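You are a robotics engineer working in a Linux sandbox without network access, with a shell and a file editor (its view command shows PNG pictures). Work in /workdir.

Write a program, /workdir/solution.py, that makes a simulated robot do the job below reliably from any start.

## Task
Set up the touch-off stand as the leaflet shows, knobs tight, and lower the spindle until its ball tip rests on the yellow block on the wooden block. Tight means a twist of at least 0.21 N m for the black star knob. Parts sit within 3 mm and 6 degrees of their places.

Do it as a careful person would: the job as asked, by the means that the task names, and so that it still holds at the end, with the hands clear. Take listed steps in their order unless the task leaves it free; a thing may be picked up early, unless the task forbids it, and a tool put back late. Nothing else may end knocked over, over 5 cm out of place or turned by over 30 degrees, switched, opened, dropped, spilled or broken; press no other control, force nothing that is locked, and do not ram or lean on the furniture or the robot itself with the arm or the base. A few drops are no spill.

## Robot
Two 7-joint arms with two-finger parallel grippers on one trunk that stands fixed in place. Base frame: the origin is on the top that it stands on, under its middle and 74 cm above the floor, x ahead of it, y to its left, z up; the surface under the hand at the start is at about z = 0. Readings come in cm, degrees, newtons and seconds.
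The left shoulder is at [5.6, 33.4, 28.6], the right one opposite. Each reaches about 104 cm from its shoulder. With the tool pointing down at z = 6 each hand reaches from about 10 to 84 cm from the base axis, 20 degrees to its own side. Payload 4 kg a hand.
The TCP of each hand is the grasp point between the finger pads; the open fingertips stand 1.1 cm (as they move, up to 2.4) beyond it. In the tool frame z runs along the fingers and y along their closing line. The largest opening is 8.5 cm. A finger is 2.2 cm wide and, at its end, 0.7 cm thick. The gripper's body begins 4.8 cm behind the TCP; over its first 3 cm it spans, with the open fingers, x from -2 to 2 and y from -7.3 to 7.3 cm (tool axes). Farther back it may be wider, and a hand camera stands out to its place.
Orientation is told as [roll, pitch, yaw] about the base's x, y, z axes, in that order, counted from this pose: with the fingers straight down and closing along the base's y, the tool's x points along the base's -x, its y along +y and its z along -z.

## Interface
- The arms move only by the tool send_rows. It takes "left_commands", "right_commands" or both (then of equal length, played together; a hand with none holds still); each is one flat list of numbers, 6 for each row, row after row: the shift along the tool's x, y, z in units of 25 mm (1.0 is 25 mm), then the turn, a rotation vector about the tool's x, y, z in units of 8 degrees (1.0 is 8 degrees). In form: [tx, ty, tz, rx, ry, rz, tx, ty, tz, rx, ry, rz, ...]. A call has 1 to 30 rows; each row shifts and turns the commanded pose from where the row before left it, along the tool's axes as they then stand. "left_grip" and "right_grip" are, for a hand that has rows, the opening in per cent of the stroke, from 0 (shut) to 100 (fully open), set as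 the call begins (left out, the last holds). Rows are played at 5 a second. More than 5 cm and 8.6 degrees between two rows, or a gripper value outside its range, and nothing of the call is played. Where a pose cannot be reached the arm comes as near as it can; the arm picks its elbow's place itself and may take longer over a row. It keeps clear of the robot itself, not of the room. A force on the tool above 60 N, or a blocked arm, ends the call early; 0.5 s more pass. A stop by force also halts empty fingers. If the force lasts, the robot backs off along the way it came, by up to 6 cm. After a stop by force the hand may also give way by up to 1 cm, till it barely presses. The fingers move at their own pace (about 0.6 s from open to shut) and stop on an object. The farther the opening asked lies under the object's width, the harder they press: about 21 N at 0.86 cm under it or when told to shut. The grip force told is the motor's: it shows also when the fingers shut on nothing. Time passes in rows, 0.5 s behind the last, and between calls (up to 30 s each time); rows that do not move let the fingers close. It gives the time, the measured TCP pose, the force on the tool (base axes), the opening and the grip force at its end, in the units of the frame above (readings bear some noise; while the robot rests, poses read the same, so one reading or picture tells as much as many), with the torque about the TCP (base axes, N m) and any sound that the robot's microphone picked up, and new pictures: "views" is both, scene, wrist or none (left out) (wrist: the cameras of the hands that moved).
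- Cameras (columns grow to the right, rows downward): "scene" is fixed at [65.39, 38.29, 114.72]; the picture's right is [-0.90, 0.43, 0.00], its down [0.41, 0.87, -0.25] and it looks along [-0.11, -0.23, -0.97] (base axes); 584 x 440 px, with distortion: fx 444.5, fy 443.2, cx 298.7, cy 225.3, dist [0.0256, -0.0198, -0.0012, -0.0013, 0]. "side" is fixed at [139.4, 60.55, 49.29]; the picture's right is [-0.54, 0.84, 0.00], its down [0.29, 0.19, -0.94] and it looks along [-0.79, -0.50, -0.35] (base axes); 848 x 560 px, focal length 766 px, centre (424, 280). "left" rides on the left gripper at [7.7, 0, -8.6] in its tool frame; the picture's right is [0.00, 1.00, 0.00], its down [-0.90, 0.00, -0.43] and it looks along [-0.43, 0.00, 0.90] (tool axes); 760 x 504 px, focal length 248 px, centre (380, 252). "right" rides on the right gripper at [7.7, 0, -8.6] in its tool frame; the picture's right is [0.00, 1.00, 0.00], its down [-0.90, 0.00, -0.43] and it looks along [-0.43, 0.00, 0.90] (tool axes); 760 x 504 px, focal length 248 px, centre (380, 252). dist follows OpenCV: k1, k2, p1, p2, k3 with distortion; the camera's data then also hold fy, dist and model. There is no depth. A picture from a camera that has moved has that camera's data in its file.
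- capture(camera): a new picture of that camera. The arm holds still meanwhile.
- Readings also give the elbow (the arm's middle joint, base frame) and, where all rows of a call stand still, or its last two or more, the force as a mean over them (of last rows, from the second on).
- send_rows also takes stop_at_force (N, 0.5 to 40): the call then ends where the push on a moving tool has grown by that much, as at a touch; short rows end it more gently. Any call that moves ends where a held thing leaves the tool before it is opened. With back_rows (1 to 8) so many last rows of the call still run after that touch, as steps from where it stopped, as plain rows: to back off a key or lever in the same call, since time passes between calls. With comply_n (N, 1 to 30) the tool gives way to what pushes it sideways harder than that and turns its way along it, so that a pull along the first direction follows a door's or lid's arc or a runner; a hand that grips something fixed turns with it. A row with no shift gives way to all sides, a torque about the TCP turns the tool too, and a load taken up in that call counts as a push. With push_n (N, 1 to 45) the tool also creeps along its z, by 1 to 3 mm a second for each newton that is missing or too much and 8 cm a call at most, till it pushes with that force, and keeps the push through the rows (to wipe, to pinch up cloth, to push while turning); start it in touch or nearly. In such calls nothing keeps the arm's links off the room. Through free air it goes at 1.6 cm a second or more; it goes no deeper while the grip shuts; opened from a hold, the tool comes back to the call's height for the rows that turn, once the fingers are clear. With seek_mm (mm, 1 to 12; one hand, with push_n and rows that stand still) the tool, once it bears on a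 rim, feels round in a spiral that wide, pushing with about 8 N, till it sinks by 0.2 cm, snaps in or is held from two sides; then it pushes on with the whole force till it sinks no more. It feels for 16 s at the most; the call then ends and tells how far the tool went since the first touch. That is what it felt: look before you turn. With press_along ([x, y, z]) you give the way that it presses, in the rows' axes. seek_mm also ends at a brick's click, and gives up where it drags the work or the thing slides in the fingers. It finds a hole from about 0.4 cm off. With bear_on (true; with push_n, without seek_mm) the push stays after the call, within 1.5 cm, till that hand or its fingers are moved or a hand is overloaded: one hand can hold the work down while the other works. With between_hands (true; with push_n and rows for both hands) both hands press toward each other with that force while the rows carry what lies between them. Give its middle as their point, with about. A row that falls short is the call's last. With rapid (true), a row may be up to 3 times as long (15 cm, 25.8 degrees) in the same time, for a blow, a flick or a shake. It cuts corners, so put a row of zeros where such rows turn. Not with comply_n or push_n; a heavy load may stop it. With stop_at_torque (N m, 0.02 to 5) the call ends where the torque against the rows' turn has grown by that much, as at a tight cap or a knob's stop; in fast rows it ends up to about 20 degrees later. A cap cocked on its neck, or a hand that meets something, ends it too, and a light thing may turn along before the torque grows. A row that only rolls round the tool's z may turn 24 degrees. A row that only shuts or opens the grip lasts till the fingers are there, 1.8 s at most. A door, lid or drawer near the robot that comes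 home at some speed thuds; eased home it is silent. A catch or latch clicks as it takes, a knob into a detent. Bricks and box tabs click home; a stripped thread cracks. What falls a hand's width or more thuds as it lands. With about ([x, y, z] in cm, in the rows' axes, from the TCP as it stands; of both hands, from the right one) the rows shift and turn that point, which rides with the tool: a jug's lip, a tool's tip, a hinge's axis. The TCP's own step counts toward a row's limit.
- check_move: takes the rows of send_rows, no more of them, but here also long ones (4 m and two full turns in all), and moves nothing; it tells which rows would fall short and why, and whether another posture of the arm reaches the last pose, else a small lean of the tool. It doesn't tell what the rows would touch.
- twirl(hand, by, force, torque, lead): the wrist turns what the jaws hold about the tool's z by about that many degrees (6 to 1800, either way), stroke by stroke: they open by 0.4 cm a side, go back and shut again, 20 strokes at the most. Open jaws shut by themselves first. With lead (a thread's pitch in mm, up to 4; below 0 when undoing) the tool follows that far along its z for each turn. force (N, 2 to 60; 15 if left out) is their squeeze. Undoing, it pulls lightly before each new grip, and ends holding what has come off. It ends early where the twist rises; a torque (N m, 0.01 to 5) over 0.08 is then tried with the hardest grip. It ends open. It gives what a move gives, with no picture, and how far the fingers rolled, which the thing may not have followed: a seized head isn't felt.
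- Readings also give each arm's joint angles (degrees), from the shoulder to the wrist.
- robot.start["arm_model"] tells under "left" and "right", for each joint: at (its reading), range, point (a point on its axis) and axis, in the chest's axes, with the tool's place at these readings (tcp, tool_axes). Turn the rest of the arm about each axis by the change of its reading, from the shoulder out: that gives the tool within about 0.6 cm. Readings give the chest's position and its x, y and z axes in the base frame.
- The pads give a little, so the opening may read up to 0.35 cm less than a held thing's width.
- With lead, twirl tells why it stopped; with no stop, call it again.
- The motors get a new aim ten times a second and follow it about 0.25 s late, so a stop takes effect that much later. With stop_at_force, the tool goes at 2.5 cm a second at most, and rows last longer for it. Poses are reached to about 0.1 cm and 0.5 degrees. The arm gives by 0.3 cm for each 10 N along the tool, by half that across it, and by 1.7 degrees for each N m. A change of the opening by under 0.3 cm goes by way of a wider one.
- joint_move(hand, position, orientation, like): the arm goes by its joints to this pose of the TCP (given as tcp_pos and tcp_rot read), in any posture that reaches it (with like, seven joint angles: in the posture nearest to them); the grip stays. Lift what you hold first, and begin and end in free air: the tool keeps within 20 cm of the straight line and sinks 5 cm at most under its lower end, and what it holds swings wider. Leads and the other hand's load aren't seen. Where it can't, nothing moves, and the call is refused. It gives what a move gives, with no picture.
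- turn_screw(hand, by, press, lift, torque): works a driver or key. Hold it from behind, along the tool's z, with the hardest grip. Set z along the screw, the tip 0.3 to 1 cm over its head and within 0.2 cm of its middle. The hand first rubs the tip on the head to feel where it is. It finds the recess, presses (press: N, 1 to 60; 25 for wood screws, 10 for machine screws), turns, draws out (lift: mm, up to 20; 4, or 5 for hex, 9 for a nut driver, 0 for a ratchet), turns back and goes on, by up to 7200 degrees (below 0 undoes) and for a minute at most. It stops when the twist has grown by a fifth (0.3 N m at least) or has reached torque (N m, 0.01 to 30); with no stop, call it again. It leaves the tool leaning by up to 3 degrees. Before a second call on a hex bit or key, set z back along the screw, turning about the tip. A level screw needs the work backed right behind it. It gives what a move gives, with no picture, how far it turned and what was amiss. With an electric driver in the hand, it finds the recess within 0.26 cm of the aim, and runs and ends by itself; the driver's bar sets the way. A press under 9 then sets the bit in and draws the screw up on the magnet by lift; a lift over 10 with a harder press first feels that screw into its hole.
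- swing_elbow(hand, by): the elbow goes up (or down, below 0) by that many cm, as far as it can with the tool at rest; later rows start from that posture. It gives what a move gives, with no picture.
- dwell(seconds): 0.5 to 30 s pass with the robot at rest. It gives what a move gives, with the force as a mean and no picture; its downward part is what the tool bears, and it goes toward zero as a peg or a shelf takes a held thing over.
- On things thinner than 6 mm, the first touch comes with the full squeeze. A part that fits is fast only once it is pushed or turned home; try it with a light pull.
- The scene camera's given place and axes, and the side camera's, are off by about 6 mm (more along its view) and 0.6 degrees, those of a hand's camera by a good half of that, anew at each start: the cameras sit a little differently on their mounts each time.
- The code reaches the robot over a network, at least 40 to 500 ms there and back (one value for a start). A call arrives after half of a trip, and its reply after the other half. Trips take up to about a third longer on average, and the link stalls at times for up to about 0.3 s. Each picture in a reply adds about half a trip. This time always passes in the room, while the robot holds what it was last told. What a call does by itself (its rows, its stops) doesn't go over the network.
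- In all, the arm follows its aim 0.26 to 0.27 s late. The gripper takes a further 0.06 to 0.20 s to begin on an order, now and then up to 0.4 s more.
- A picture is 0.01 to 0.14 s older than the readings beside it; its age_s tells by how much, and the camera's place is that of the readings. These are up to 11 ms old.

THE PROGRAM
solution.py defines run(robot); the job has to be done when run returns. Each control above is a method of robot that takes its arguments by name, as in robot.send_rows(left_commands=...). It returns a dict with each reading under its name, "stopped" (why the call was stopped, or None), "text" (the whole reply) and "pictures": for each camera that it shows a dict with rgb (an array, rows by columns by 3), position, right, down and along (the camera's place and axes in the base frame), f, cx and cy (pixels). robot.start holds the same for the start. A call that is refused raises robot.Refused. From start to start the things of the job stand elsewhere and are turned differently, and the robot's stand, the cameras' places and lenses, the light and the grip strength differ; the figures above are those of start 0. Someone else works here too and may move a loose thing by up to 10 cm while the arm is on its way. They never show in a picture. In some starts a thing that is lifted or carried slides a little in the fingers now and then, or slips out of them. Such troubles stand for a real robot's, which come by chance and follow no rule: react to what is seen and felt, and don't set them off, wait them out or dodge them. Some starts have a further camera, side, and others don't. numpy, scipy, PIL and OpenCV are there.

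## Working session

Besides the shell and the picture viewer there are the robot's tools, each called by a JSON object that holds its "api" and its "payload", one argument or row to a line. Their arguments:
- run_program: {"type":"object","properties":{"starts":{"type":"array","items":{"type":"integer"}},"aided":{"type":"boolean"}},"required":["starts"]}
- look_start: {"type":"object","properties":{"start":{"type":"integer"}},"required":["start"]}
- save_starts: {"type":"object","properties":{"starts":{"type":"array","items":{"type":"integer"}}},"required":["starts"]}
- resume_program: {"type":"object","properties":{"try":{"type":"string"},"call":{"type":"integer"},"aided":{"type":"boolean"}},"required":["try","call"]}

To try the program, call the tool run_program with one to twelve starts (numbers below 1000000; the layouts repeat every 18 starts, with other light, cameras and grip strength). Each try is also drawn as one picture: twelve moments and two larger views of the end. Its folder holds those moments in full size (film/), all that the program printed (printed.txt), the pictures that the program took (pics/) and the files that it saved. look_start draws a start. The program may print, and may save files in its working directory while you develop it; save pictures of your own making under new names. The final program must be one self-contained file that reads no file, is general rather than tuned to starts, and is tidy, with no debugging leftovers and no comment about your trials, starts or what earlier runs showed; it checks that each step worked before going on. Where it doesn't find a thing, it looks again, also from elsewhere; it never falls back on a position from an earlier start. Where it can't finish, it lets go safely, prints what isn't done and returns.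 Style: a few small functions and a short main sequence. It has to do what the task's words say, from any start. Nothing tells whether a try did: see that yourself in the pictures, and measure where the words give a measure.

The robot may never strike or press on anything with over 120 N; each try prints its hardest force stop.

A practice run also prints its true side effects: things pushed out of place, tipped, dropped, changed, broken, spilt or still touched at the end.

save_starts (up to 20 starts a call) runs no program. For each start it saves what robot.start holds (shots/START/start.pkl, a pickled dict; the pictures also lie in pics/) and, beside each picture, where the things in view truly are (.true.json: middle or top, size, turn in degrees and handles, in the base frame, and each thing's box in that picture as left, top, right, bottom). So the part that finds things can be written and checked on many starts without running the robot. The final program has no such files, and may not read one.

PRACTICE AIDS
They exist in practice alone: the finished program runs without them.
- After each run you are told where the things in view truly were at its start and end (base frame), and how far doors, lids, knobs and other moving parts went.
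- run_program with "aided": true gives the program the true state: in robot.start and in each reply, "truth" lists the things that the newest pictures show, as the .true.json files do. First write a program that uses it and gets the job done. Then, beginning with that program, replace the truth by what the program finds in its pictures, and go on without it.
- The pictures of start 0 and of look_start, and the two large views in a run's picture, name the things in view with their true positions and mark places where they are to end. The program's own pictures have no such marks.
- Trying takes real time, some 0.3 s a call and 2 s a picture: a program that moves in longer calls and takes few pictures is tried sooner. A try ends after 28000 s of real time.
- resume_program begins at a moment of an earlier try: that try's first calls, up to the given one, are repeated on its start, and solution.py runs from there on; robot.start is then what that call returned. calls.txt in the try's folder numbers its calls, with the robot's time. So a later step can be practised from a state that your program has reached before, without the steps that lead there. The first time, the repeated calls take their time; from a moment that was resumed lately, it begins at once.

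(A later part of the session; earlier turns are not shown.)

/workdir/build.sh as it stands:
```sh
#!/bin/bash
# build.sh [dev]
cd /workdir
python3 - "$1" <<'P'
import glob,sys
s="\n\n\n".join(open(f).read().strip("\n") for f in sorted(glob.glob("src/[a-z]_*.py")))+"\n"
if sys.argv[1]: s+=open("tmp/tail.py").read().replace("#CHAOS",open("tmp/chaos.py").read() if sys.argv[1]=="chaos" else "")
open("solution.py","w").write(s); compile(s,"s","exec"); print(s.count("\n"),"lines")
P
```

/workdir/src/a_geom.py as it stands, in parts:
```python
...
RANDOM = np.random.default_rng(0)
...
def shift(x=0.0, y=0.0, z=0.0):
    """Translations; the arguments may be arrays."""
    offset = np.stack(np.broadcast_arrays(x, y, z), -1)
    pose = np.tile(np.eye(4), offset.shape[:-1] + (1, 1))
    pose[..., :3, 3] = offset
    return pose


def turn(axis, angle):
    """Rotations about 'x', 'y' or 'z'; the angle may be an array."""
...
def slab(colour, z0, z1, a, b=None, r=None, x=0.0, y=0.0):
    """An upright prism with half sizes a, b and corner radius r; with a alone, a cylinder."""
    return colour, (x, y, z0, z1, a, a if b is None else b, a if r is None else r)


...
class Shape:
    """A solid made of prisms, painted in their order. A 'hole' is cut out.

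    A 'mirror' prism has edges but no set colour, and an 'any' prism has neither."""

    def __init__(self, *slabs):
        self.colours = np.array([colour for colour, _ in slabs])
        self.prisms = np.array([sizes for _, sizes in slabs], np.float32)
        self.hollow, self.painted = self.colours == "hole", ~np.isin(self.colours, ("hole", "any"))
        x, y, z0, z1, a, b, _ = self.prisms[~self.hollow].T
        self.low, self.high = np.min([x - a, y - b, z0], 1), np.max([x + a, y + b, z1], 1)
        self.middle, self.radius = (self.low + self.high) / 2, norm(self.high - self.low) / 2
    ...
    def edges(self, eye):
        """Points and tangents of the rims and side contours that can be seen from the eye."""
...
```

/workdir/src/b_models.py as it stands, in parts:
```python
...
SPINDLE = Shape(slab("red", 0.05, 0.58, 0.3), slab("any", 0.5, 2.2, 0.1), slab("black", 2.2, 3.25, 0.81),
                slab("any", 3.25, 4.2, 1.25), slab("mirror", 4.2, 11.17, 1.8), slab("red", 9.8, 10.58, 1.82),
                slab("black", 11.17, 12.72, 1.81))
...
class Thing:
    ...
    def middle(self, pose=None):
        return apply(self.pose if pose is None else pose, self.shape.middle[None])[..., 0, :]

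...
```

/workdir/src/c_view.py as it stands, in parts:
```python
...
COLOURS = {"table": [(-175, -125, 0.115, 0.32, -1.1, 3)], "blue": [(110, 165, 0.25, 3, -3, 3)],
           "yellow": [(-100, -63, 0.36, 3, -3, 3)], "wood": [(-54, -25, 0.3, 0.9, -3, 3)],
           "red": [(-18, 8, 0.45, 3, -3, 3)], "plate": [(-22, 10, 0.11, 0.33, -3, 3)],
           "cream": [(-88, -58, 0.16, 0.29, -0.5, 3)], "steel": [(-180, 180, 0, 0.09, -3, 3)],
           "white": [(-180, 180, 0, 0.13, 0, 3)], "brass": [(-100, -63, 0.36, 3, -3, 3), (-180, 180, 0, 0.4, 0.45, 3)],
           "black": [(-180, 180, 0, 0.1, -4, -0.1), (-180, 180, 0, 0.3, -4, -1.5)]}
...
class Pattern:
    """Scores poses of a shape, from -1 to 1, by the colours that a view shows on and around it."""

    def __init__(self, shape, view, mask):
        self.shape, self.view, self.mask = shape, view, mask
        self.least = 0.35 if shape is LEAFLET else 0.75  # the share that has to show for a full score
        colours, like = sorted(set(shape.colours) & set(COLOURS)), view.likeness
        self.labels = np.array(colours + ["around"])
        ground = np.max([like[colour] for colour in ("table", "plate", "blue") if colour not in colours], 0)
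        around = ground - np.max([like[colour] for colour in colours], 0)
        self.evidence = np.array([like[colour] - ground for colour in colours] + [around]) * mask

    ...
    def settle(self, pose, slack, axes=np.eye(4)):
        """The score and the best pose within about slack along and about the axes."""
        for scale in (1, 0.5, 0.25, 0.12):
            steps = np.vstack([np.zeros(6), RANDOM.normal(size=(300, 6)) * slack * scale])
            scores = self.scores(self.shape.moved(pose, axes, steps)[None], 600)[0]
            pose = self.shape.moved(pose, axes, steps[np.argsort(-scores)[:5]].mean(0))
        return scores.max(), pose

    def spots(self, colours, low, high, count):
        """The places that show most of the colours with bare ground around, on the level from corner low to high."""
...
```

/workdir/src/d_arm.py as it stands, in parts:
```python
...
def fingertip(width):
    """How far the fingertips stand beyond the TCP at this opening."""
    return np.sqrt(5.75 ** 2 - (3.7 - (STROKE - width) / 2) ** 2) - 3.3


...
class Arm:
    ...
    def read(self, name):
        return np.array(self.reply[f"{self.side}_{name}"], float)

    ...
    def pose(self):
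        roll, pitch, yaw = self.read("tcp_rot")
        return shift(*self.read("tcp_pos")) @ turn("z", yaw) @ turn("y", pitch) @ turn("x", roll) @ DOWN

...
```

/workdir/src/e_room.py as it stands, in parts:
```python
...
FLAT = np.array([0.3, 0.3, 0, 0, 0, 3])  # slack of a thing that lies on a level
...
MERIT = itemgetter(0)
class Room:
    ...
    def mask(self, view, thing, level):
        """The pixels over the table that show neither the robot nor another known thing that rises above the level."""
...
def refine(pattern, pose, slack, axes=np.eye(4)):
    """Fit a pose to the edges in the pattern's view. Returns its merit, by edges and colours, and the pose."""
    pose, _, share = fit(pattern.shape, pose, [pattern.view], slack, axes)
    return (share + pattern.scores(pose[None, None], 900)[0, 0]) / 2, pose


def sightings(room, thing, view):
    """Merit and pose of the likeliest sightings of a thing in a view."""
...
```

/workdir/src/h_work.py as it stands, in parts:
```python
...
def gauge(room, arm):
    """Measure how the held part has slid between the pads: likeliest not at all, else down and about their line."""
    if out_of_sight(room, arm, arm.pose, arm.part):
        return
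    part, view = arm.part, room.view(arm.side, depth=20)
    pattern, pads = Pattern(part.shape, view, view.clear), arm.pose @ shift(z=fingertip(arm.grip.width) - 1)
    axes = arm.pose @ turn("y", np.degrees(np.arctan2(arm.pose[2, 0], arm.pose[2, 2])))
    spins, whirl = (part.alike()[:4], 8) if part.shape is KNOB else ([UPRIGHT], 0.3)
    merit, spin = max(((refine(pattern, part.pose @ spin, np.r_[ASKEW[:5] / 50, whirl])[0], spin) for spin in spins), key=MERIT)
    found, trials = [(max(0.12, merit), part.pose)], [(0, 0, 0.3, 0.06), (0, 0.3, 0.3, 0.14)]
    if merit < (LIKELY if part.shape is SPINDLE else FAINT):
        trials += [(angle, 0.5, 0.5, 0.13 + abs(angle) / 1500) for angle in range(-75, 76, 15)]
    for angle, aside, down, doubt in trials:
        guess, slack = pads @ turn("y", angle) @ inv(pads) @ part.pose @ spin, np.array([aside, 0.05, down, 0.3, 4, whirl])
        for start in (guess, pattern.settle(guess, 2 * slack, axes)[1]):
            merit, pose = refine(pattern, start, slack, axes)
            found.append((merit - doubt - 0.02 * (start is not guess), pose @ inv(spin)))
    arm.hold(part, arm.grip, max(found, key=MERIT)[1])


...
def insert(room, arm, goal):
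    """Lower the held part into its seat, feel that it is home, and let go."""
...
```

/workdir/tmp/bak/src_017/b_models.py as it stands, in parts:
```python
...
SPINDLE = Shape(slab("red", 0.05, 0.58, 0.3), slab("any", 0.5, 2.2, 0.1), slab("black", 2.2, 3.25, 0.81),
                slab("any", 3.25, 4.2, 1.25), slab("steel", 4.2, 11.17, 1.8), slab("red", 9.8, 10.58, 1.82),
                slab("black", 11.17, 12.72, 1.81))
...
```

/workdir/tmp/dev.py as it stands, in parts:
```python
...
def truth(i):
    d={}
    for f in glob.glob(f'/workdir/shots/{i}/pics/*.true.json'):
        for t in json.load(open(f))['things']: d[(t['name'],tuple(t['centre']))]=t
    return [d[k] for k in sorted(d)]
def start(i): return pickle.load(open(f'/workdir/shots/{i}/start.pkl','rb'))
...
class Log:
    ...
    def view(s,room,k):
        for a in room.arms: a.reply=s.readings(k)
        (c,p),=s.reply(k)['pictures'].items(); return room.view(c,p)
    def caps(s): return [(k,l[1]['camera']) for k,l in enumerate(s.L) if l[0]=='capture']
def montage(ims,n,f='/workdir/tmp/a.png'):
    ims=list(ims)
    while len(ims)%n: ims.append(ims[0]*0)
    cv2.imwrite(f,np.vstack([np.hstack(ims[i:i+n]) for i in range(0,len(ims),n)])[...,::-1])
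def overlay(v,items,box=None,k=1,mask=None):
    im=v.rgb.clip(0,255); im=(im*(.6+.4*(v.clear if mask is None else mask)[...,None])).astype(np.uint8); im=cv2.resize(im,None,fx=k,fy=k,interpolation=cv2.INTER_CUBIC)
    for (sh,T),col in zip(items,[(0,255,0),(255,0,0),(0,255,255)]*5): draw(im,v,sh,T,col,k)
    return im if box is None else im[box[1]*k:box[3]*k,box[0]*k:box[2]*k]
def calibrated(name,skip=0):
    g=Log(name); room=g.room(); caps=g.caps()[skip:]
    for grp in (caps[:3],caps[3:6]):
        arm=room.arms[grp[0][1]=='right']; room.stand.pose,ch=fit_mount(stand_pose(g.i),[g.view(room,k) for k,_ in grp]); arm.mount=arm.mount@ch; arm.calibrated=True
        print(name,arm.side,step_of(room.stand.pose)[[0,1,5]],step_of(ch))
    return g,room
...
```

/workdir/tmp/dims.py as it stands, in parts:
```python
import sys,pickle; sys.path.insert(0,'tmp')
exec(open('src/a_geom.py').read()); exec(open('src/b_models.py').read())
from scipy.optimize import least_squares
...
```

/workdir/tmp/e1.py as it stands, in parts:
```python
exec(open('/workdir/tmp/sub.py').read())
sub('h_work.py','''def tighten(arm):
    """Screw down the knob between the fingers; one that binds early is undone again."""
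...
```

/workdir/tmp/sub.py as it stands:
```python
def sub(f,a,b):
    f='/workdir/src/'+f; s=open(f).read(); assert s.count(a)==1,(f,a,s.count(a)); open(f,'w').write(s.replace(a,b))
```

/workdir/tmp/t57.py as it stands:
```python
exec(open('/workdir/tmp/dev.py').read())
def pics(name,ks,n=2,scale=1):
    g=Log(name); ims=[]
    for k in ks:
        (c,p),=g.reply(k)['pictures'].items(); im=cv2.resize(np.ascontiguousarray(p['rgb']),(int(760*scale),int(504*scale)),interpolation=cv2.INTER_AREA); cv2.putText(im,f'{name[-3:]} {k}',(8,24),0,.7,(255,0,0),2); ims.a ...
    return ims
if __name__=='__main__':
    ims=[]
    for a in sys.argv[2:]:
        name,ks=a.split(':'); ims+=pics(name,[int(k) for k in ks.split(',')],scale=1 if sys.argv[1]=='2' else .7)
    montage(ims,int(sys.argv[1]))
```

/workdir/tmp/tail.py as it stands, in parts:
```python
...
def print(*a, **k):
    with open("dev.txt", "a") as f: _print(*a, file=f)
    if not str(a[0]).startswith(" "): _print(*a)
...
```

```bash
cd /workdir; sed -n '/installed bushing/,$p' runs/019_start138/dev.txt | cut -c1-200; echo; sed -n '/installed second knob/,/installed bushing/p' runs/019_start144/dev.txt | cut -c1-200; cat tmp/t52.py
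```

```text
  [177 t759/721] == installed bushing True cpu 32
  [181 t771/736] recognise spindle merit 0.50 shown 1.00 moved [-0.04  0.02  0.  ] tilt 90
  [181 t771/736] study spindle [ 6.21 18.54  1.82] 
  [188 t786/748] picked spindle right tilt 38 width 3.65 off [-0.03 -0.   -0.01  0.    0.    0.  ]
  [191 t792/758] gauge 0.36 -0.03 0.18 -0.01 0.18 slid [-0.16  0.    0.12] ry -16.5 
  [195 t806/772] lowered False off [-0.02 -0.02 -0.88 -0.04  0.14  0.24] tool tilt 69
the spindle did not come home
  [198 t812/782] gauge 0.22 0.09 0.27 0.00 0.20 slid [-0. -0. -0.] ry 0.0 
  [202 t827/793] lowered False off [-0.01  0.03 -0.9  -0.11 -0.16 -0.05] tool tilt 69
the spindle did not come home
  [205 t833/803] gauge 0.28 0.05 0.20 -0.00 0.28 slid [-0.  0. -0.] ry 0.0 
  [209 t846/813] lowered False off [-0.02 -0.01 -0.91 -0.11 -0.06  0.05] tool tilt 69
the spindle did not come home
  [213 t861/830] gauge 0.28 0.09 0.21 0.07 0.22 slid [ 0.3  -0.    0.79] ry 8.8 
  [217 t871/839] lowered False off [ 0.98  0.06  0.04  0.1  -0.05 -0.35] tool tilt 30
  [219 t877/843] laid down
  [222 t883/852] recognise spindle merit 0.50 shown 1.00 moved [ 0.3  -0.13  0.97] tilt 90
the spindle is not where it seemed to be
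  [226 t883/859] found spindle [20.2   9.94  1.82] tilt 90 
  [230 t898/870] recognise spindle merit 0.73 shown 1.00 moved [-0.23  0.07  0.  ] tilt 90
  [230 t898/870] study spindle [19.97 10.    1.82] 
  [237 t912/879] picked spindle right tilt 15 width 3.51 off [-0.04  0.   -0.02  0.    0.1  -0.  ]
  [240 t921/886] gauge 0.55 0.64 0.63 0.71 0.68 slid [-0.09  0.    0.02] ry 0.4 
      stop 244 send_rows stopped in row 29 (right hand): the force on the tool changed by as mu [49.23, 8.66, 16.89] [1.3, 0.1, -3.0] [-0.01, 0.0, 0.01] []
  [244 t932/895] lowered True off [-0.02 -0.08 -0.06 -0.26 -0.23  0.27] tool tilt 75
  [247 t939/900] seated? spindle True 0.65 [-0.16  0.03 -0.07  0.49  1.23 -0.  ] 
  [247 t939/900] == installed spindle True cpu 53
The stand is set up and the spindle rests on the block.
  [248 t948/904] end 14:22:37

  [161 t746/711] == installed second knob True cpu 30
  [164 t753/722] recognise bushing merit 0.81 shown 1.00 moved [ 0.08 -0.05  0.  ] tilt 0
  [164 t753/722] study bushing [30.35 -1.83  1.55] 
  [171 t769/734] picked bushing right tilt 0 width 5.02 off [ 0.05  0.    0.02  0.   -0.    0.  ]
  [174 t774/740] gauge 0.64 0.71 0.72 0.70 0.73 slid [-0.   -0.    0.08] ry -1.2 
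      stop 178 send_rows stopped in row 10 (right hand): the force on the tool changed by as mu [49.99, 9.5, 16.76] [-1.0, 0.3, -1.1] [0.0, 0.03, 0.01] []
  [178 t783/749] lowered True off [-0.   -0.01  1.25 -0.1   0.05 -0.11] tool tilt 1
  [179 t783/751] gauge 0.51 0.69 0.69 0.73 0.64 slid [-0.    0.    0.08] ry 5.1 
the bushing did not come home
  [182 t788/758] gauge 0.73 0.74 0.61 0.73 0.61 slid [-0. -0. -0.] ry -0.0 
      stop 186 send_rows stopped in row 9 (right hand): the force on the tool changed by as muc [50.06, 9.53, 16.71] [-0.8, 0.8, 0.5] [0.02, 0.0, 0.0] []
  [186 t797/767] lowered True off [ 0.02  0.02  1.13 -0.1  -0.04 -0.  ] tool tilt 4
  [187 t797/768] gauge 0.54 0.68 0.71 0.71 0.72 slid [ 0.   -0.    0.04] ry 4.8 
the bushing did not come home
  [190 t803/775] gauge 0.74 0.75 0.76 0.76 0.77 slid [-0. -0.  0.] ry -0.0 
      stop 194 send_rows stopped in row 9 (right hand): the force on the tool changed by as muc [50.56, 9.48, 16.83] [0.2, -0.8, -1.5] [0.02, 0.0, -0.01] []
  [194 t812/783] lowered True off [ 0.06  0.01  1.23  0.49 -0.06  0.01] tool tilt 9
  [195 t812/784] gauge 0.72 0.72 0.71 0.74 0.72 slid [-0. -0.  0.] ry -0.0 
the bushing did not come home
  [199 t820/793] gauge 0.72 0.73 0.74 0.76 0.76 slid [-0. -0.  0.] ry -0.0 
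      stop 203 send_rows stopped in row 7 (right hand): the force on the tool changed by as muc [13.32, 14.37, 3.48] [-0.2, -0.8, -1.2] [0.01, -0.02, -0.01] []
  [203 t830/801] lowered True off [ 0.1  -0.11 -0.22 -0.2   0.04  0.03] tool tilt 9
  [205 t835/804] laid down
  [208 t840/811] recognise bushing merit 0.85 shown 1.00 moved [0.14 0.23 0.22] tilt 0
  [208 t840/811] study bushing [13.28 14.27  1.55] 
  [215 t856/821] picked bushing right tilt 0 width 5.05 off [0.06 0.   0.16 0.   0.2  0.  ]
  [218 t862/827] gauge 0.65 0.71 0.72 0.73 0.73 slid [0. 0. 0.] ry 0.0 
      stop 222 send_rows stopped in row 13 (right hand): the force on the tool changed by as mu [50.08, 9.54, 15.47] [-0.7, 0.8, 0.3] [-0.02, 0.05, -0.05] []
  [222 t872/836] lowered True off [-0.02 -0.03  0.18 -0.   -0.2  -0.11] tool tilt 0
  [225 t877/841] seated? bushing True 0.70 [-0.06 -0.04  0.07  0.18 -0.19  0.  ] 
  [225 t877/841] == installed bushing True cpu 39
exec(open('/workdir/tmp/dev.py').read())
def show(name,ks,text=False):
    g=Log(name)
    for k in ks:
        n,a,r=g.L[k]
        if isinstance(r,str) or 'left_tcp_pos' not in r: print(k,n,a); continue
        h=a.get('hand') or ('left' if 'left_commands' in a else 'right')
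        print(k,n,{x:y for x,y in a.items() if 'commands' not in x and x not in('like','position','orientation','hand')},f"t{r['clock']}",r[h+'_tcp_pos'],r[h+'_tcp_rot'],'w',r[h+'_grip_width'],r[h+'_gripper_force'],'F',r[h+'_contact_force'],'M',r[h+'_moment'],(r['stopped'] or '')[:60])
        if text and n=='twirl': print('      ',[l for l in r['text'].split('\n') if not l.startswith(('left','right','chest','clock'))])
if __name__=='__main__':
    show('012_start109',range(122,151),True); print(); show('012_start100',range(133,150),True); print(); show('012_start100',range(110,121),True)
```

```bash
cd /workdir; export OMP_NUM_THREADS=1 OPENBLAS_NUM_THREADS=1; python3 tmp/t57.py 2 019_start138:181,191,222,230; grep "stock" runs/019_start138/dev.txt | cut -c1-400
```

```text
  [20 t45/99] stock [[-14.0, -43.0, 0.0], [115.0, 43.0, 0.0]] [('wood', [72.6, 25.1, 2.0]), ('yell', [74.7, 11.7, 1.2]), ('brid', [88.3, -0.1, 0.8]), ('firs', [31.3, -6.2, 1.1]), ('seco', [25.5, 5.4, 1.1]), ('bush', [17.5, -1.5, 1.5]), ('spin', [6.2, 18.5, 1.8]), ('leaf', [55.4, -20.9, 11.7])]
```

View /workdir/tmp/a.png

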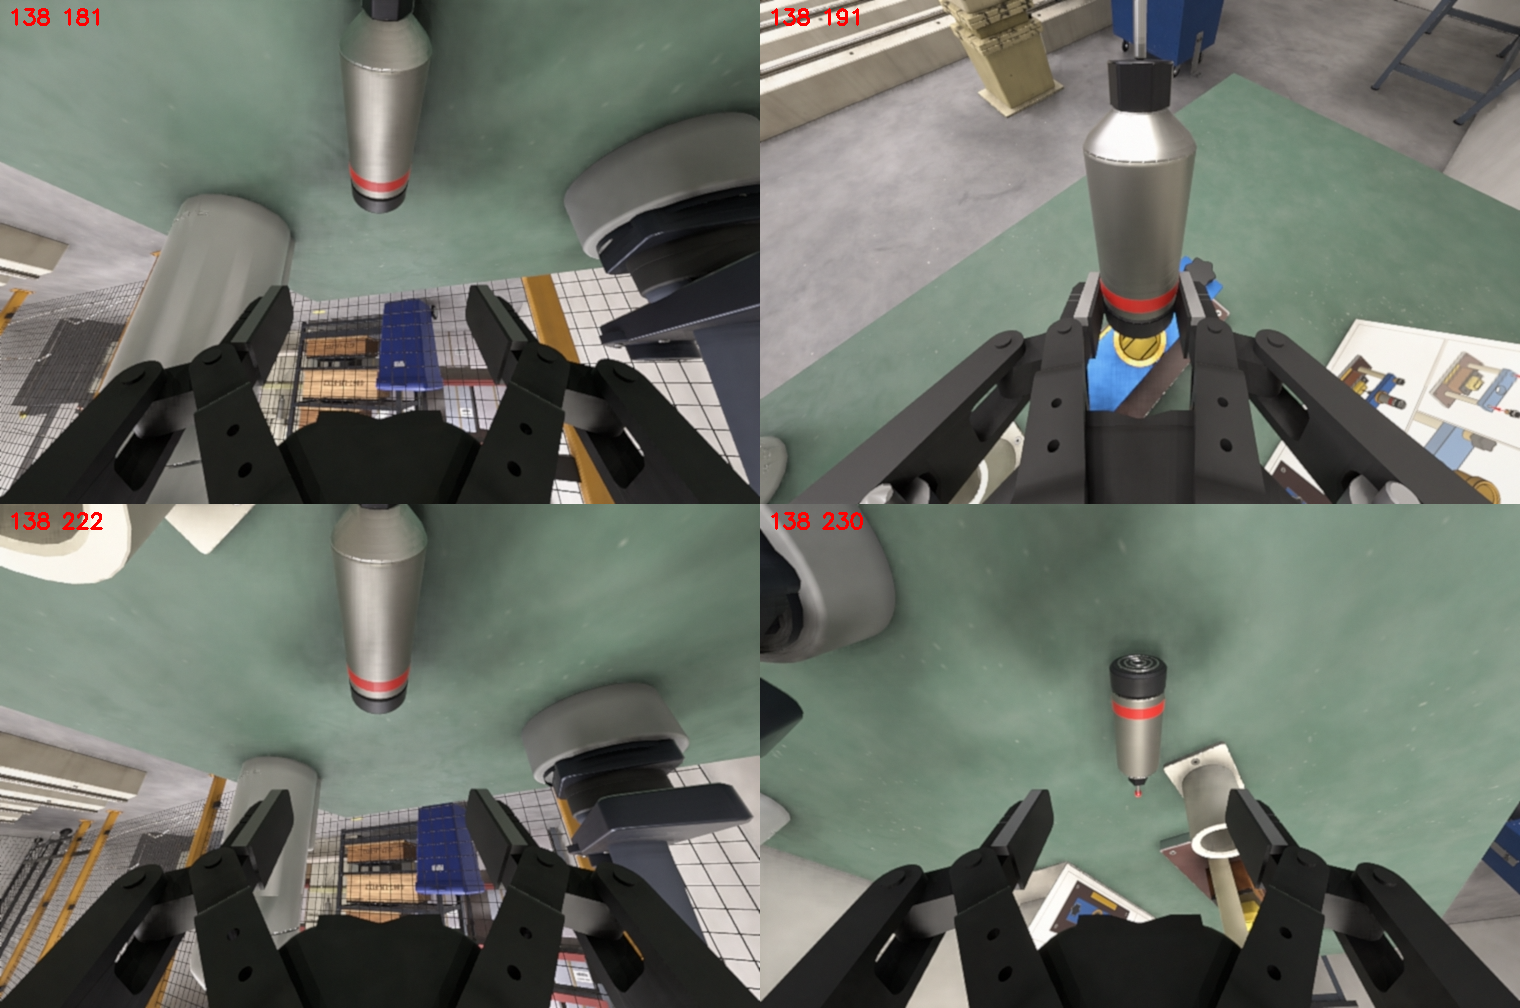

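```bash
cd /workdir; export OMP_NUM_THREADS=1 OPENBLAS_NUM_THREADS=1; cat tmp/sr.py; head -c 1500 tmp/t53.py; echo; echo ----; head -c 1500 tmp/t54.py; echo; echo ----; head -c 1800 tmp/t55.py; ls -t tmp/*.py | head -20; ls shots | tr '\n' ' '
```

```text
import sys
src=open('/workdir/tmp/dev.py').read()
if '-old' in sys.argv: src=src.replace('/workdir/src/','/workdir/tmp/bak/src_012a/')
exec(src)
from multiprocessing import Pool
def one(i):
    r=Still(i); room=Room(r); t0=time.process_time()
    try: views=find_stand(room,r.start['pictures'])
    except Exception as e: return f'{i} STAND FAIL {e!r}',0,0
    se=norm((room.stand.pose-stand_pose(i))[:2,3]); find(room,room.parts,views); T=truth(i); out=[]; ok=bad=0
    for p in room.parts:
        if p.pose is None: out.append(p.name+' -'); continue
        t=min([t for t in T if SHAPES[key(t)] is p.shape],key=lambda t:norm(p.middle()-t['centre'])); e=norm(p.middle()-t['centre'])
        if e>3: out.append(f'{p.name} WRONG {p.middle()}'); bad+=1
        else:
            ok+=1
            if abs(tilt(p.pose[2,2])-t['tilt'])>30: out.append(f'{p.name} rest {tilt(p.pose[2,2]):.0f}/{t["tilt"]}')
    return f'{i} stand {se:.1f} cpu {time.process_time()-t0:.0f} '+'; '.join(out),ok,bad
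if __name__=='__main__':
    with Pool(2) as P: out=P.map(one,STARTS,1)
    for o in out: print(o[0])
    print(sum(o[1] for o in out),sum(o[2] for o in out),7*len(out))
exec(open('/workdir/tmp/dev.py').read())
import os
def P(r,h):
    roll,pitch,yaw=r[h+'_tcp_rot']; return shift(*r[h+'_tcp_pos'])@turn('z',yaw)@turn('y',pitch)@turn('x',roll)@DOWN
seqs=[]
for d in sorted(glob.glob('/workdir/runs/012_*')):
    L=pickle.load(open(d+'/log.pkl','rb')); cmd={}; cur={}
    for k,(n,a,r) in enumerate(L):
        if isinstance(r,str) or n in('capture','start'): continue
        h=a.get('hand') or ('left' if 'left_commands' in a else 'right')
        if n=='joint_move':
            cmd[h]=shift(*a['position'])@turn('z',a['orientation'][2])@turn('y',a['orientation'][1])@turn('x',a['orientation'][0])@DOWN; cur[h]=[]; seqs.append((os.path.basename(d),k,cur[h])); kind='J'; ln=0
        elif n=='send_rows' and cmd.get(h) is not None:
            rows=np.reshape(a[h+'_commands'],(-1,6))*[2.5,2.5,2.5,8,8,8]
            for row in rows: cmd[h]=cmd[h]@motion(row)
            kind='R' if rows.any() else 'g'; ln=norm(rows[0,:3])
        else: cmd[h]=None; continue
        if r['stopped'] or 'push_n' in a: cmd[h]=None; continue
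        cur[h].append((kind,ln,(P(r,h)-cmd[h])[:3,3],step_of(inv(cmd[h])@P(r,h))[3:],k))
pickle.dump(seqs,open('/workdir/tmp/seqs.pkl','wb'))
for name,k,s in [x for x in seqs if len(x[2])>3][:24]: print(name[4:],k,' '.join(f"{c}{l:.1f}{np.round(e*100).astype(int)}" for c,l,e,_,_ in s))
import collections; G=collections.defaultdict(list); H=collections.defaultdict(list)
for name,k,s in seqs:
    for i,(c,l,e,ro,_) in enumerate(s):
        t
----
exec(open('/workdir/tmp/dev.py').read())
def im(g,k,box=(250,200,510,460),s=2):
    (c,p),=g.reply(k)['pictures'].items(); a=np.ascontiguousarray(p['rgb'][box[1]:box[3],box[0]:box[2]]); a=(255*(a/255)**.65).astype(np.uint8); a=cv2.resize(a,None,fx=s,fy=s,interpolation=cv2.INTER_CUBIC); cv2.putText(a,f'{g.i}:{k}',(3,20),0,.7,(255,0,255),2); return a
if __name__=='__main__':
    g=Log('012_start109'); h=Log('012_start100')
    montage([im(g,126),im(g,137),im(g,146),im(h,136),im(h,147),im(h,112)],3)

----
import pickle,glob,numpy as np
for f in sorted(glob.glob('/workdir/runs/*/log.pkl')):
    L=pickle.load(open(f,'rb'))
    if not L or len(L[0])!=3: continue
    for k,(n,a,r) in enumerate(L):
        if isinstance(r,dict) and r.get('stopped') and (a.get('stop_at_force')==15 or n=='joint_move') and '109' not in f:
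            h=a.get('hand') or ('left' if 'left_commands' in a else 'right')
            print(f.split('/')[-2],k,n,r[h+'_tcp_pos'],r[h+'_grip_width'],r[h+'_contact_force'],r['stopped'][:150])
tmp/t62.py
tmp/t61.py
tmp/t60.py
tmp/tail.py
tmp/t68.py
tmp/t67.py
tmp/t65.py
tmp/t66.py
tmp/t64.py
tmp/t63.py
tmp/t59.py
tmp/dev.py
tmp/t58.py
tmp/t57.py
tmp/t56.py
tmp/mock.py
tmp/e1.py
tmp/t55.py
tmp/solution_012.py
tmp/t54.py
0 1 10 11 12 13 14 15 16 17 18 19 2 20 21 22 23 24 25 26 27 28 29 3 30 31 32 33 34 35 4 44 5 6 62 7 8 9 
```

```bash
cd /workdir; grep -h "recognise spindle" runs/01[89]_*/dev.txt runs/01[278]_*/printed.txt 2>/dev/null | awk '{print $6, $8}' | sort | tr '\n' ';'; echo; grep -H "recognise spindle" runs/019_*/dev.txt | cut -c1-150; ls runs/018_start124 runs/017_start112
```

```text
-0.08 0.87;0.50 1.00;0.50 1.00;0.66 0.84;0.67 1.00;0.68 1.00;0.69 0.84;0.69 1.00;0.69 1.00;0.71 1.00;0.71 1.00;0.72 0.81;0.72 1.00;0.72 1.00;0.73 1.00;0.73 1.00;0.74 0.85;0.74 1.00;0.74 1.00;0.75 1.00;0.75 1.00;0.75 1.00;0.75 1.00;0.76 1.00;0.76 1.00;0.76 1.00;0.76 1.00;0.76 1.00;0.77 0.98;0.77 1.00;0.77 1.00;0.77 1.00;0.77 1.00;0.78 0.84;0.78 1.00;0.78 1.00;0.78 1.00;0.78 1.00;0.79 1.00;0.79 1.00;0.79 1.00;0.80 1.00;0.80 1.00;0.80 1.00;0.80 1.00;0.80 1.00;0.80 1.00;0.80 1.00;0.81 1.00;0.82 1.00;0.82 1.00;0.82 1.00;0.82 1.00;0.83 1.00;0.83 1.00;0.83 1.00;0.83 1.00;0.84 0.94;0.84 1.00;0.85 1.00;0.85 1.00;0.85 1.00;
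runs/019_start136/dev.txt:  [193 t787/722] recognise spindle merit 0.77 shown 1.00 moved [-0.03 -0.03  0.  ] tilt 90
runs/019_start137/dev.txt:  [170 t745/679] recognise spindle merit 0.80 shown 1.00 moved [-0.01  0.05  0.  ] tilt 90
runs/019_start138/dev.txt:  [181 t771/736] recognise spindle merit 0.50 shown 1.00 moved [-0.04  0.02  0.  ] tilt 90
runs/019_start138/dev.txt:  [222 t883/852] recognise spindle merit 0.50 shown 1.00 moved [ 0.3  -0.13  0.97] tilt 90
runs/019_start138/dev.txt:  [230 t898/870] recognise spindle merit 0.73 shown 1.00 moved [-0.23  0.07  0.  ] tilt 90
runs/019_start139/dev.txt:  [156 t715/640] recognise spindle merit 0.78 shown 1.00 moved [-0.   -0.01  0.  ] tilt 90
runs/019_start140/dev.txt:  [481 t1571/1421] recognise spindle merit 0.84 shown 1.00 moved [ 0.07 -0.12  0.  ] tilt 90
runs/019_start141/dev.txt:  [151 t727/680] recognise spindle merit 0.85 shown 1.00 moved [0.06 0.06 0.  ] tilt 90
runs/019_start142/dev.txt:  [24 t67/126] recognise spindle merit 0.72 shown 0.81 moved [0.16 0.08 0.  ] tilt 90
runs/019_start142/dev.txt:  [195 t792/731] recognise spindle merit 0.85 shown 1.00 moved [ 0.25  0.36 -0.05] tilt 90
runs/019_start143/dev.txt:  [151 t655/597] recognise spindle merit 0.83 shown 1.00 moved [0.06 0.11 0.  ] tilt 90
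runs/019_start144/dev.txt:  [229 t885/851] recognise spindle merit 0.69 shown 1.00 moved [0.09 0.09 0.  ] tilt 90
runs/019_start145/dev.txt:  [23 t65/129] recognise spindle merit 0.75 shown 1.00 moved [-0.02 -0.06  0.  ] tilt 90
runs/019_start145/dev.txt:  [177 t756/714] recognise spindle merit 0.85 shown 1.00 moved [0.12 0.14 0.  ] tilt 90
runs/019_start145/dev.txt:  [192 t786/745] recognise spindle merit -0.08 shown 0.87 moved [ 0.04 -0.    0.  ] tilt 90
runs/019_start146/dev.txt:  [167 t741/684] recognise spindle merit 0.75 shown 1.00 moved [-0.12  0.17  0.  ] tilt 90
runs/019_start147/dev.txt:  [177 t723/665] recognise spindle merit 0.80 shown 1.00 moved [ 0.05 -0.09  0.  ] tilt 90
runs/017_start112:
calls.txt
film
film.png
log.pkl
pics
printed.txt
solution.py

runs/018_start124:
calls.txt
film
film.png
log.pkl
pics
printed.txt
solution.py
```

```bash
cd /workdir; export OMP_NUM_THREADS=1 OPENBLAS_NUM_THREADS=1; cat tmp/t67.py | head -50; cat > tmp/t70.py <<'E'
exec(open('/workdir/tmp/dev.py').read())
g,room=calibrated('019_start138'); sp=room.parts[6]
for p in room.parts[:6]: p.pose=room.stand.pose@p.seat; p.seated=True
print([t for t in truth(12) if 'spindle' in t['name']])
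ims=[]
for k,at in ((181,(6.21,18.54)),(222,(14.5,12)),):
    v=g.view(room,k); pat=Pattern(SPINDLE,v,room.mask(v,sp,0)); res=[]
    for n in range(60):
        T=shift(*(at+RANDOM.normal(size=2)*[5,3]))@turn('z',RANDOM.uniform(0,360))@sp.rests[0]
        s,T=pat.settle(T,np.array([2,2,0,0,0,25])); 
        if s>.2: res.append((*refine(pat,T,FLAT),s))
    res.sort(key=MERIT,reverse=True)
    for m,T,s in res[:8]: print(k,f'{m:.2f} colour {s:.2f}',sp.middle(T),np.degrees(np.arctan2(T[1,2],T[0,2])).round())
    print('spots',list(pat.spots('red',np.r_[at,1.8]-[4,4,0],np.r_[at,1.8]+4,1)))
    ims.append(overlay(v,[(SPINDLE,res[0][1])]))
montage(ims,2)
E
python3 tmp/t70.py
```

```text
exec(open('/workdir/tmp/t66.py').read().split("if __name__")[0])
def rule(kinds,doubts,wide,red=0):
    out=[]
    for slid in (0,1):
        E=[]
        for n,k,rep,a,d,R in C:
            if (rep>0)!=slid: continue
            R=R[np.isin(R[:,0],kinds)]; m=(R[:,5]+(1-red)*R[:,6]+red*R[:,8])/2; s=m-np.array(doubts)[R[:,0].astype(int)]; s[0]=max(.12,m[0])
            if m[0]>=wide: s[R[:,0]>2]=-9
            E.append(R[s.argmax()])
        E=np.array(E); out.append(f'fine {fine(E).mean():.2f} gross {gross(E).mean():.2f}')
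    print(kinds,doubts,wide,red,*out,sep=' | ')
print(np.sort([(R[0,5]+R[0,6])/2 for n,k,rep,a,d,R in C if rep==0])); print(np.sort([(R[0,5]+R[0,6])/2 for n,k,rep,a,d,R in C if rep]))
for kinds in ((0,1,2,4),(0,1,2,3)):
  for wide in (.38,.5,.6):
    for dd in (.14,.18):
      for red in (0,1): rule(kinds,(0,.06,.14,dd,dd),wide,red)
019_start138 right [ 50.01   9.48 179.82] [0.02 0.47 0.1  0.02 0.03 0.36]
019_start138 left [ 50.     9.49 179.92] [-0.2   0.53  0.15  0.14 -0.1  -0.15]
[{'name': 'bench spindle', 'centre': [13.3, 15.6, 1.8], 'size': [3.7, 3.7, 12.8], 'yaw': -113.0, 'tilt': 90, 'foot_top_z': [-0.2, 3.9]}]
181 0.69 colour 0.57 [13.19 15.54  1.82] 157.0
181 0.69 colour 0.62 [13.19 15.54  1.82] 157.0
181 0.67 colour 0.62 [13.2  15.54  1.82] 157.0
181 0.50 colour 0.62 [ 6.25 18.63  1.82] -24.0
181 0.50 colour 0.65 [ 6.22 18.59  1.82] -24.0
181 0.46 colour 0.65 [ 6.1  18.28  1.82] -20.0
181 0.44 colour 0.64 [ 6.01 18.01  1.82] -17.0
181 0.43 colour 0.64 [ 6.02 18.03  1.82] -17.0
spots [array([ 7.71, 17.54])]
222 0.64 colour 0.56 [19.89  9.98  1.82] 150.0
222 0.55 colour 0.57 [19.86  9.9   1.82] 148.0
222 0.51 colour 0.62 [13.35 13.86  1.82] -31.0
222 0.50 colour 0.64 [13.35 13.85  1.82] -31.0
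222 0.50 colour 0.61 [13.35 13.86  1.82] -31.0
222 0.50 colour 0.64 [13.35 13.86  1.82] -31.0
222 0.49 colour 0.60 [13.4  13.93  1.82] -32.0
222 0.43 colour 0.62 [13.55 14.13  1.82] -36.0
spots [array([15. , 12.5])]
```

```bash
cd /workdir; export OMP_NUM_THREADS=1 OPENBLAS_NUM_THREADS=1; cat > tmp/t71.py <<'E'
exec(open('/workdir/tmp/dev.py').read())
import re,os,io,contextlib
from multiprocessing import Pool
_init=Pattern.__init__; MODE=[0]
def init(self,shape,view,mask):
    _init(self,shape,view,mask)
    if shape is SPINDLE and MODE[0]:
        like=view.likeness; ground=np.max([like[c] for c in ("table","plate","blue")],0)
        e={1:1-2*ground,2:1-2*like['table']**2,3:1-1.4*like['table'],4:like['steel']-ground}[MODE[0]]
        self.labels=np.r_[['mirror'],self.labels]; self.evidence=np.vstack([[e*mask],self.evidence])
Pattern.__init__=init
def one(d):
    name=os.path.basename(d)
    try:
        with contextlib.redirect_stdout(io.StringIO()): g,room=calibrated(name)
    except Exception as e: return []
    sp=room.parts[6]; true=sp.pose.copy(); sp.pose=None; out=[]
    views=[('wide',c,room.view(c,g.start['pictures'][c])) for c in room.cameras if not [setattr(a,'reply',g.start) for a in room.arms]==0]
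    views+=[('cal',k,g.view(room,k)) for k,_ in g.caps()[:6]]
    for kind,k,v in views:
        row=[]
        for mode in range(5):
            MODE[0]=mode; S=list(sightings(room,sp,v))
            right=[m for m,T in S if norm(sp.middle(T)-sp.middle(true))<2.5 and T[:3,2]@true[:3,2]>.9]
            row.append((max(right,default=0),max([m for m,T in S if m not in right],default=0)))
        out.append((name,kind,k,row))
    return out
if __name__=='__main__':
    with Pool(2) as P: R=sum(P.map(one,sorted(glob.glob('/workdir/runs/01[89]_start*')),1),[])
    pickle.dump(R,open('/workdir/tmp/t71.pkl','wb'))
    for kind in ('wide','cal'):
        A=np.array([r[3] for r in R if r[1]==kind])
        for m in range(5): print(kind,m,len(A),'right>.5',(A[:,m,0]>.5).sum(),'>.7',(A[:,m,0]>.7).sum(),'wrong>.38',(A[:,m,1]>.38).sum(),'wrong>.5',(A[:,m,1]>.5).sum(),'wrong wins',((A[:,m,1]>.5)&(A[:,m,1]>A[:,m,0])).sum())
    for n in sorted({r[0] for r in R}): print(n,np.array([r[3] for r in R if r[0]==n]).max(0).round(2).tolist())
E
time python3 tmp/t71.py
```

```text
wide 0 96 right>.5 52 >.7 34 wrong>.38 53 wrong>.5 16 wrong wins 12
wide 1 96 right>.5 75 >.7 54 wrong>.38 52 wrong>.5 38 wrong wins 4
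wide 2 96 right>.5 73 >.7 60 wrong>.38 59 wrong>.5 50 wrong wins 6
wide 3 96 right>.5 73 >.7 61 wrong>.38 62 wrong>.5 50 wrong wins 6
wide 4 96 right>.5 74 >.7 52 wrong>.38 51 wrong>.5 27 wrong wins 2
cal 0 144 right>.5 71 >.7 56 wrong>.38 70 wrong>.5 20 wrong wins 18
cal 1 144 right>.5 109 >.7 92 wrong>.38 62 wrong>.5 39 wrong wins 8
cal 2 144 right>.5 110 >.7 96 wrong>.38 64 wrong>.5 49 wrong wins 8
cal 3 144 right>.5 110 >.7 98 wrong>.38 68 wrong>.5 52 wrong wins 9
cal 4 144 right>.5 110 >.7 92 wrong>.38 57 wrong>.5 28 wrong wins 4
018_start124 [[0.74, 0.54], [0.73, 0.58], [0.76, 0.62], [0.76, 0.62], [0.74, 0.56]]
018_start125 [[0.83, 0.35], [0.78, 0.5], [0.8, 0.52], [0.82, 0.47], [0.78, 0.46]]
018_start126 [[0.78, 0.53], [0.8, 0.53], [0.82, 0.58], [0.82, 0.59], [0.79, 0.51]]
018_start127 [[0.79, 0.5], [0.79, 0.57], [0.82, 0.67], [0.82, 0.66], [0.76, 0.57]]
018_start128 [[0.74, 0.56], [0.84, 0.58], [0.87, 0.62], [0.87, 0.63], [0.83, 0.51]]
018_start129 [[0.76, 0.49], [0.86, 0.52], [0.87, 0.65], [0.87, 0.66], [0.83, 0.5]]
018_start130 [[0.82, 0.4], [0.78, 0.44], [0.8, 0.53], [0.82, 0.54], [0.79, 0.46]]
018_start131 [[0.84, 0.57], [0.84, 0.58], [0.86, 0.64], [0.87, 0.67], [0.83, 0.6]]
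018_start132 [[0.84, 0.52], [0.85, 0.58], [0.87, 0.62], [0.87, 0.59], [0.85, 0.53]]
018_start133 [[0.81, 0.49], [0.83, 0.65], [0.85, 0.67], [0.85, 0.75], [0.8, 0.61]]
018_start134 [[0.81, 0.56], [0.83, 0.54], [0.85, 0.62], [0.85, 0.62], [0.82, 0.52]]
018_start135 [[0.82, 0.5], [0.83, 0.53], [0.85, 0.54], [0.85, 0.55], [0.84, 0.44]]
019_start136 [[0.83, 0.53], [0.81, 0.52], [0.84, 0.62], [0.86, 0.54], [0.83, 0.47]]
019_start137 [[0.79, 0.52], [0.78, 0.57], [0.81, 0.61], [0.8, 0.61], [0.78, 0.54]]
019_start138 [[0.5, 0.52], [0.75, 0.56], [0.79, 0.61], [0.81, 0.6], [0.77, 0.54]]
019_start139 [[0.85, 0.49], [0.79, 0.63], [0.81, 0.65], [0.82, 0.67], [0.8, 0.61]]
019_start140 [[0.85, 0.55], [0.86, 0.62], [0.86, 0.64], [0.86, 0.64], [0.84, 0.59]]
019_start141 [[0.77, 0.43], [0.78, 0.59], [0.8, 0.63], [0.8, 0.63], [0.78, 0.58]]
019_start142 [[0.8, 0.57], [0.79, 0.61], [0.8, 0.63], [0.81, 0.63], [0.79, 0.58]]
019_start143 [[0.86, 0.44], [0.8, 0.5], [0.83, 0.57], [0.84, 0.56], [0.79, 0.49]]
019_start144 [[0.83, 0.58], [0.87, 0.58], [0.88, 0.61], [0.89, 0.61], [0.87, 0.58]]
019_start145 [[0.78, 0.51], [0.82, 0.63], [0.86, 0.65], [0.86, 0.66], [0.79, 0.59]]
019_start146 [[0.78, 0.6], [0.89, 0.59], [0.9, 0.58], [0.91, 0.57], [0.87, 0.58]]
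019_start147 [[0.78, 0.53], [0.86, 0.52], [0.87, 0.57], [0.87, 0.57], [0.84, 0.49]]
real	3m40.904s
user	6m56.753s
sys	0m11.391s
```

```bash
cd /workdir; export OMP_NUM_THREADS=1 OPENBLAS_NUM_THREADS=1; python3 - <<'E'
import sys; sys.path.insert(0,'tmp')
from sub import sub
sub('a_geom.py','''    """A solid made of prisms, painted in their order. A 'hole' is cut out.

    A 'mirror' prism has edges but no set colour, and an 'any' prism has neither."""''','''    """A solid made of prisms, painted in their order. A 'hole' is cut out; an 'any' prism has no set colour or edges."""''')
sub('b_models.py','slab("mirror", 4.2','slab("steel", 4.2')
sub('c_view.py','''    def __init__(self, shape, view, mask):
        self.shape, self.view, self.mask = shape, view, mask''','''    def __init__(self, shape, view, mask, ignored=None):
        self.shape, self.view, self.mask = shape, view, mask''')
sub('c_view.py','sorted(set(shape.colours) & set(COLOURS))','sorted(set(shape.colours) & set(COLOURS) - {ignored})')
sub('h_work.py','''    pattern, pads = Pattern(part.shape, view, view.clear), arm.pose @ shift(z=fingertip(arm.grip.width) - 1)
''','''    pattern = Pattern(part.shape, view, view.clear, "steel" if part.shape is SPINDLE else None)  # it mirrors the room
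    pads = arm.pose @ shift(z=fingertip(arm.grip.width) - 1)
''')
E
sed -i 's/for mode in range(5):/for mode in range(1):/; s/for m in range(5): print/for m in range(1): print/' tmp/t71.py; python3 tmp/t71.py | cut -c1-120 | tr '\n' ';'; echo; python3 tmp/sr.py | grep -v "cpu [0-9]* $"
```

```text
wide 0 92 right>.5 73 >.7 53 wrong>.38 45 wrong>.5 21 wrong wins 1;cal 0 138 right>.5 108 >.7 88 wrong>.38 53 wrong>.5 19 wrong wins 2;018_start124 [[0.73, 0.56]];018_start125 [[0.78, 0.34]];018_start126 [[0.79, 0.51]];018_start128 [[0.84, 0.55]];018_start129 [[0.84, 0.48]];018_start130 [[0.8, 0.44]];018_start131 [[0.83, 0.57]];018_start132 [[0.85, 0.52]];018_start133 [[0.8, 0.61]];018_start134 [[0.82, 0.53]];018_start135 [[0.84, 0.44]];019_start136 [[0.83, 0.49]];019_start137 [[0.77, 0.53]];019_start138 [[0.77, 0.54]];019_start139 [[0.79, 0.57]];019_start140 [[0.83, 0.55]];019_start141 [[0.78, 0.52]];019_start142 [[0.79, 0.59]];019_start143 [[0.8, 0.48]];019_start144 [[0.87, 0.56]];019_start145 [[0.79, 0.58]];019_start146 [[0.87, 0.57]];019_start147 [[0.84, 0.49]];
8 stand 0.9 cpu 21 second knob -
10 stand 0.7 cpu 13 second knob -
13 stand 0.3 cpu 18 second knob WRONG [ 35.29 -16.41   1.15]
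26 stand 0.7 cpu 19 second knob -
28 stand 0.1 cpu 14 second knob -
44 stand 0.5 cpu 18 second knob -
62 stand 0.3 cpu 16 first knob -
259 1 266
```

```bash
cd /workdir; export OMP_NUM_THREADS=1 OPENBLAS_NUM_THREADS=1; grep -n "mirror\|ignored\|fumbles\|COLUMN" src/*.py; (timeout 500 python3 tmp/mock.py 0 1 2 3 4 5 6 7 8 > tmp/m1.txt 2>&1 &); timeout 500 python3 tmp/mock.py 9 10 11 12 13 14 15 16 17 > tmp/m2.txt 2>&1; sleep 45; cat tmp/m1.txt tmp/m2.txt | tr '\n' ';' | sed 's/start/\nstart/g; s/  */ /g'; ./build.sh dev
```

```text
src/b_models.py:57:    fumbles: int = 0  # how often in a row a hand has gone for it without getting hold of it
src/c_view.py:91:    def __init__(self, shape, view, mask, ignored=None):
src/c_view.py:94:        colours, like = sorted(set(shape.colours) & set(COLOURS) - {ignored}), view.likeness
src/d_arm.py:9:COLUMN = Shape(slab("any", -28.6, 0, 4.7))  # an arm's base; the robot keeps its hands farther off than that
src/e_room.py:49:        solids = self.solids(*without) + self.wall + [(COLUMN, shift(*arm.shoulder)) for arm in self.arms]
src/h_work.py:47:        part.fumbles = 0
src/h_work.py:57:    pattern = Pattern(part.shape, view, view.clear, "steel" if part.shape is SPINDLE else None)  # it mirrors the room
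src/h_work.py:215:    part.fumbles = 0
src/h_work.py:228:        if part.fumbles < 4 and (plan := choose_grip(room, part, aim, spare)):
src/h_work.py:230:            part.fumbles += 1
src/h_work.py:243:        part.fumbles = 0

start 0; lay_down;The stand is set up and the spindle rests on the block.; clock 715 hops 33 pics 27 cpu 10;
start 1; lay_down; make_reachable; drag; -> [68.37 9.61 0.8 ];The stand is set up and the spindle rests on the block.; clock 735 hops 34 pics 28 cpu 16;
start 2;The stand is set up and the spindle rests on the block.; clock 682 hops 31 pics 25 cpu 8;
start 3; lay_down;The stand is set up and the spindle rests on the block.; clock 715 hops 35 pics 27 cpu 9;
start 4; lay_down;The stand is set up and the spindle rests on the block.; clock 755 hops 41 pics 27 cpu 9;
start 5; lay_down; lay_down;The stand is set up and the spindle rests on the block.; clock 740 hops 37 pics 29 cpu 15;
start 6;The stand is set up and the spindle rests on the block.; clock 684 hops 31 pics 25 cpu 9;
start 7; lay_down;The stand is set up and the spindle rests on the block.; clock 720 hops 34 pics 27 cpu 17;
start 8; make_reachable; lay_down; lay_down; lay_down;The stand is set up and the spindle rests on the block.; clock 799 hops 45 pics 32 cpu 36;
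start 9;The stand is set up and the spindle rests on the block.; clock 686 hops 32 pics 25 cpu 9;
start 10; make_reachable; drag; -> [68.7 24.1 0.8];The stand is set up and the spindle rests on the block.; clock 701 hops 30 pics 26 cpu 9;
start 11;The stand is set up and the spindle rests on the block.; clock 700 hops 29 pics 25 cpu 8;
start 12; lay_down;The stand is set up and the spindle rests on the block.; clock 723 hops 36 pics 27 cpu 11;
start 13;The stand is set up and the spindle rests on the block.; clock 688 hops 35 pics 25 cpu 9;
start 14; lay_down;The stand is set up and the spindle rests on the block.; clock 709 hops 33 pics 27 cpu 12;
start 15;The stand is set up and the spindle rests on the block.; clock 687 hops 34 pics 25 cpu 9;
start 16; lay_down; lay_down;The stand is set up and the spindle rests on the block.; clock 759 hops 37 pics 29 cpu 15;
start 17;The stand is set up and the spindle rests on the block.; clock 677 hops 32 pics 25 cpu 8;1554 lines
```

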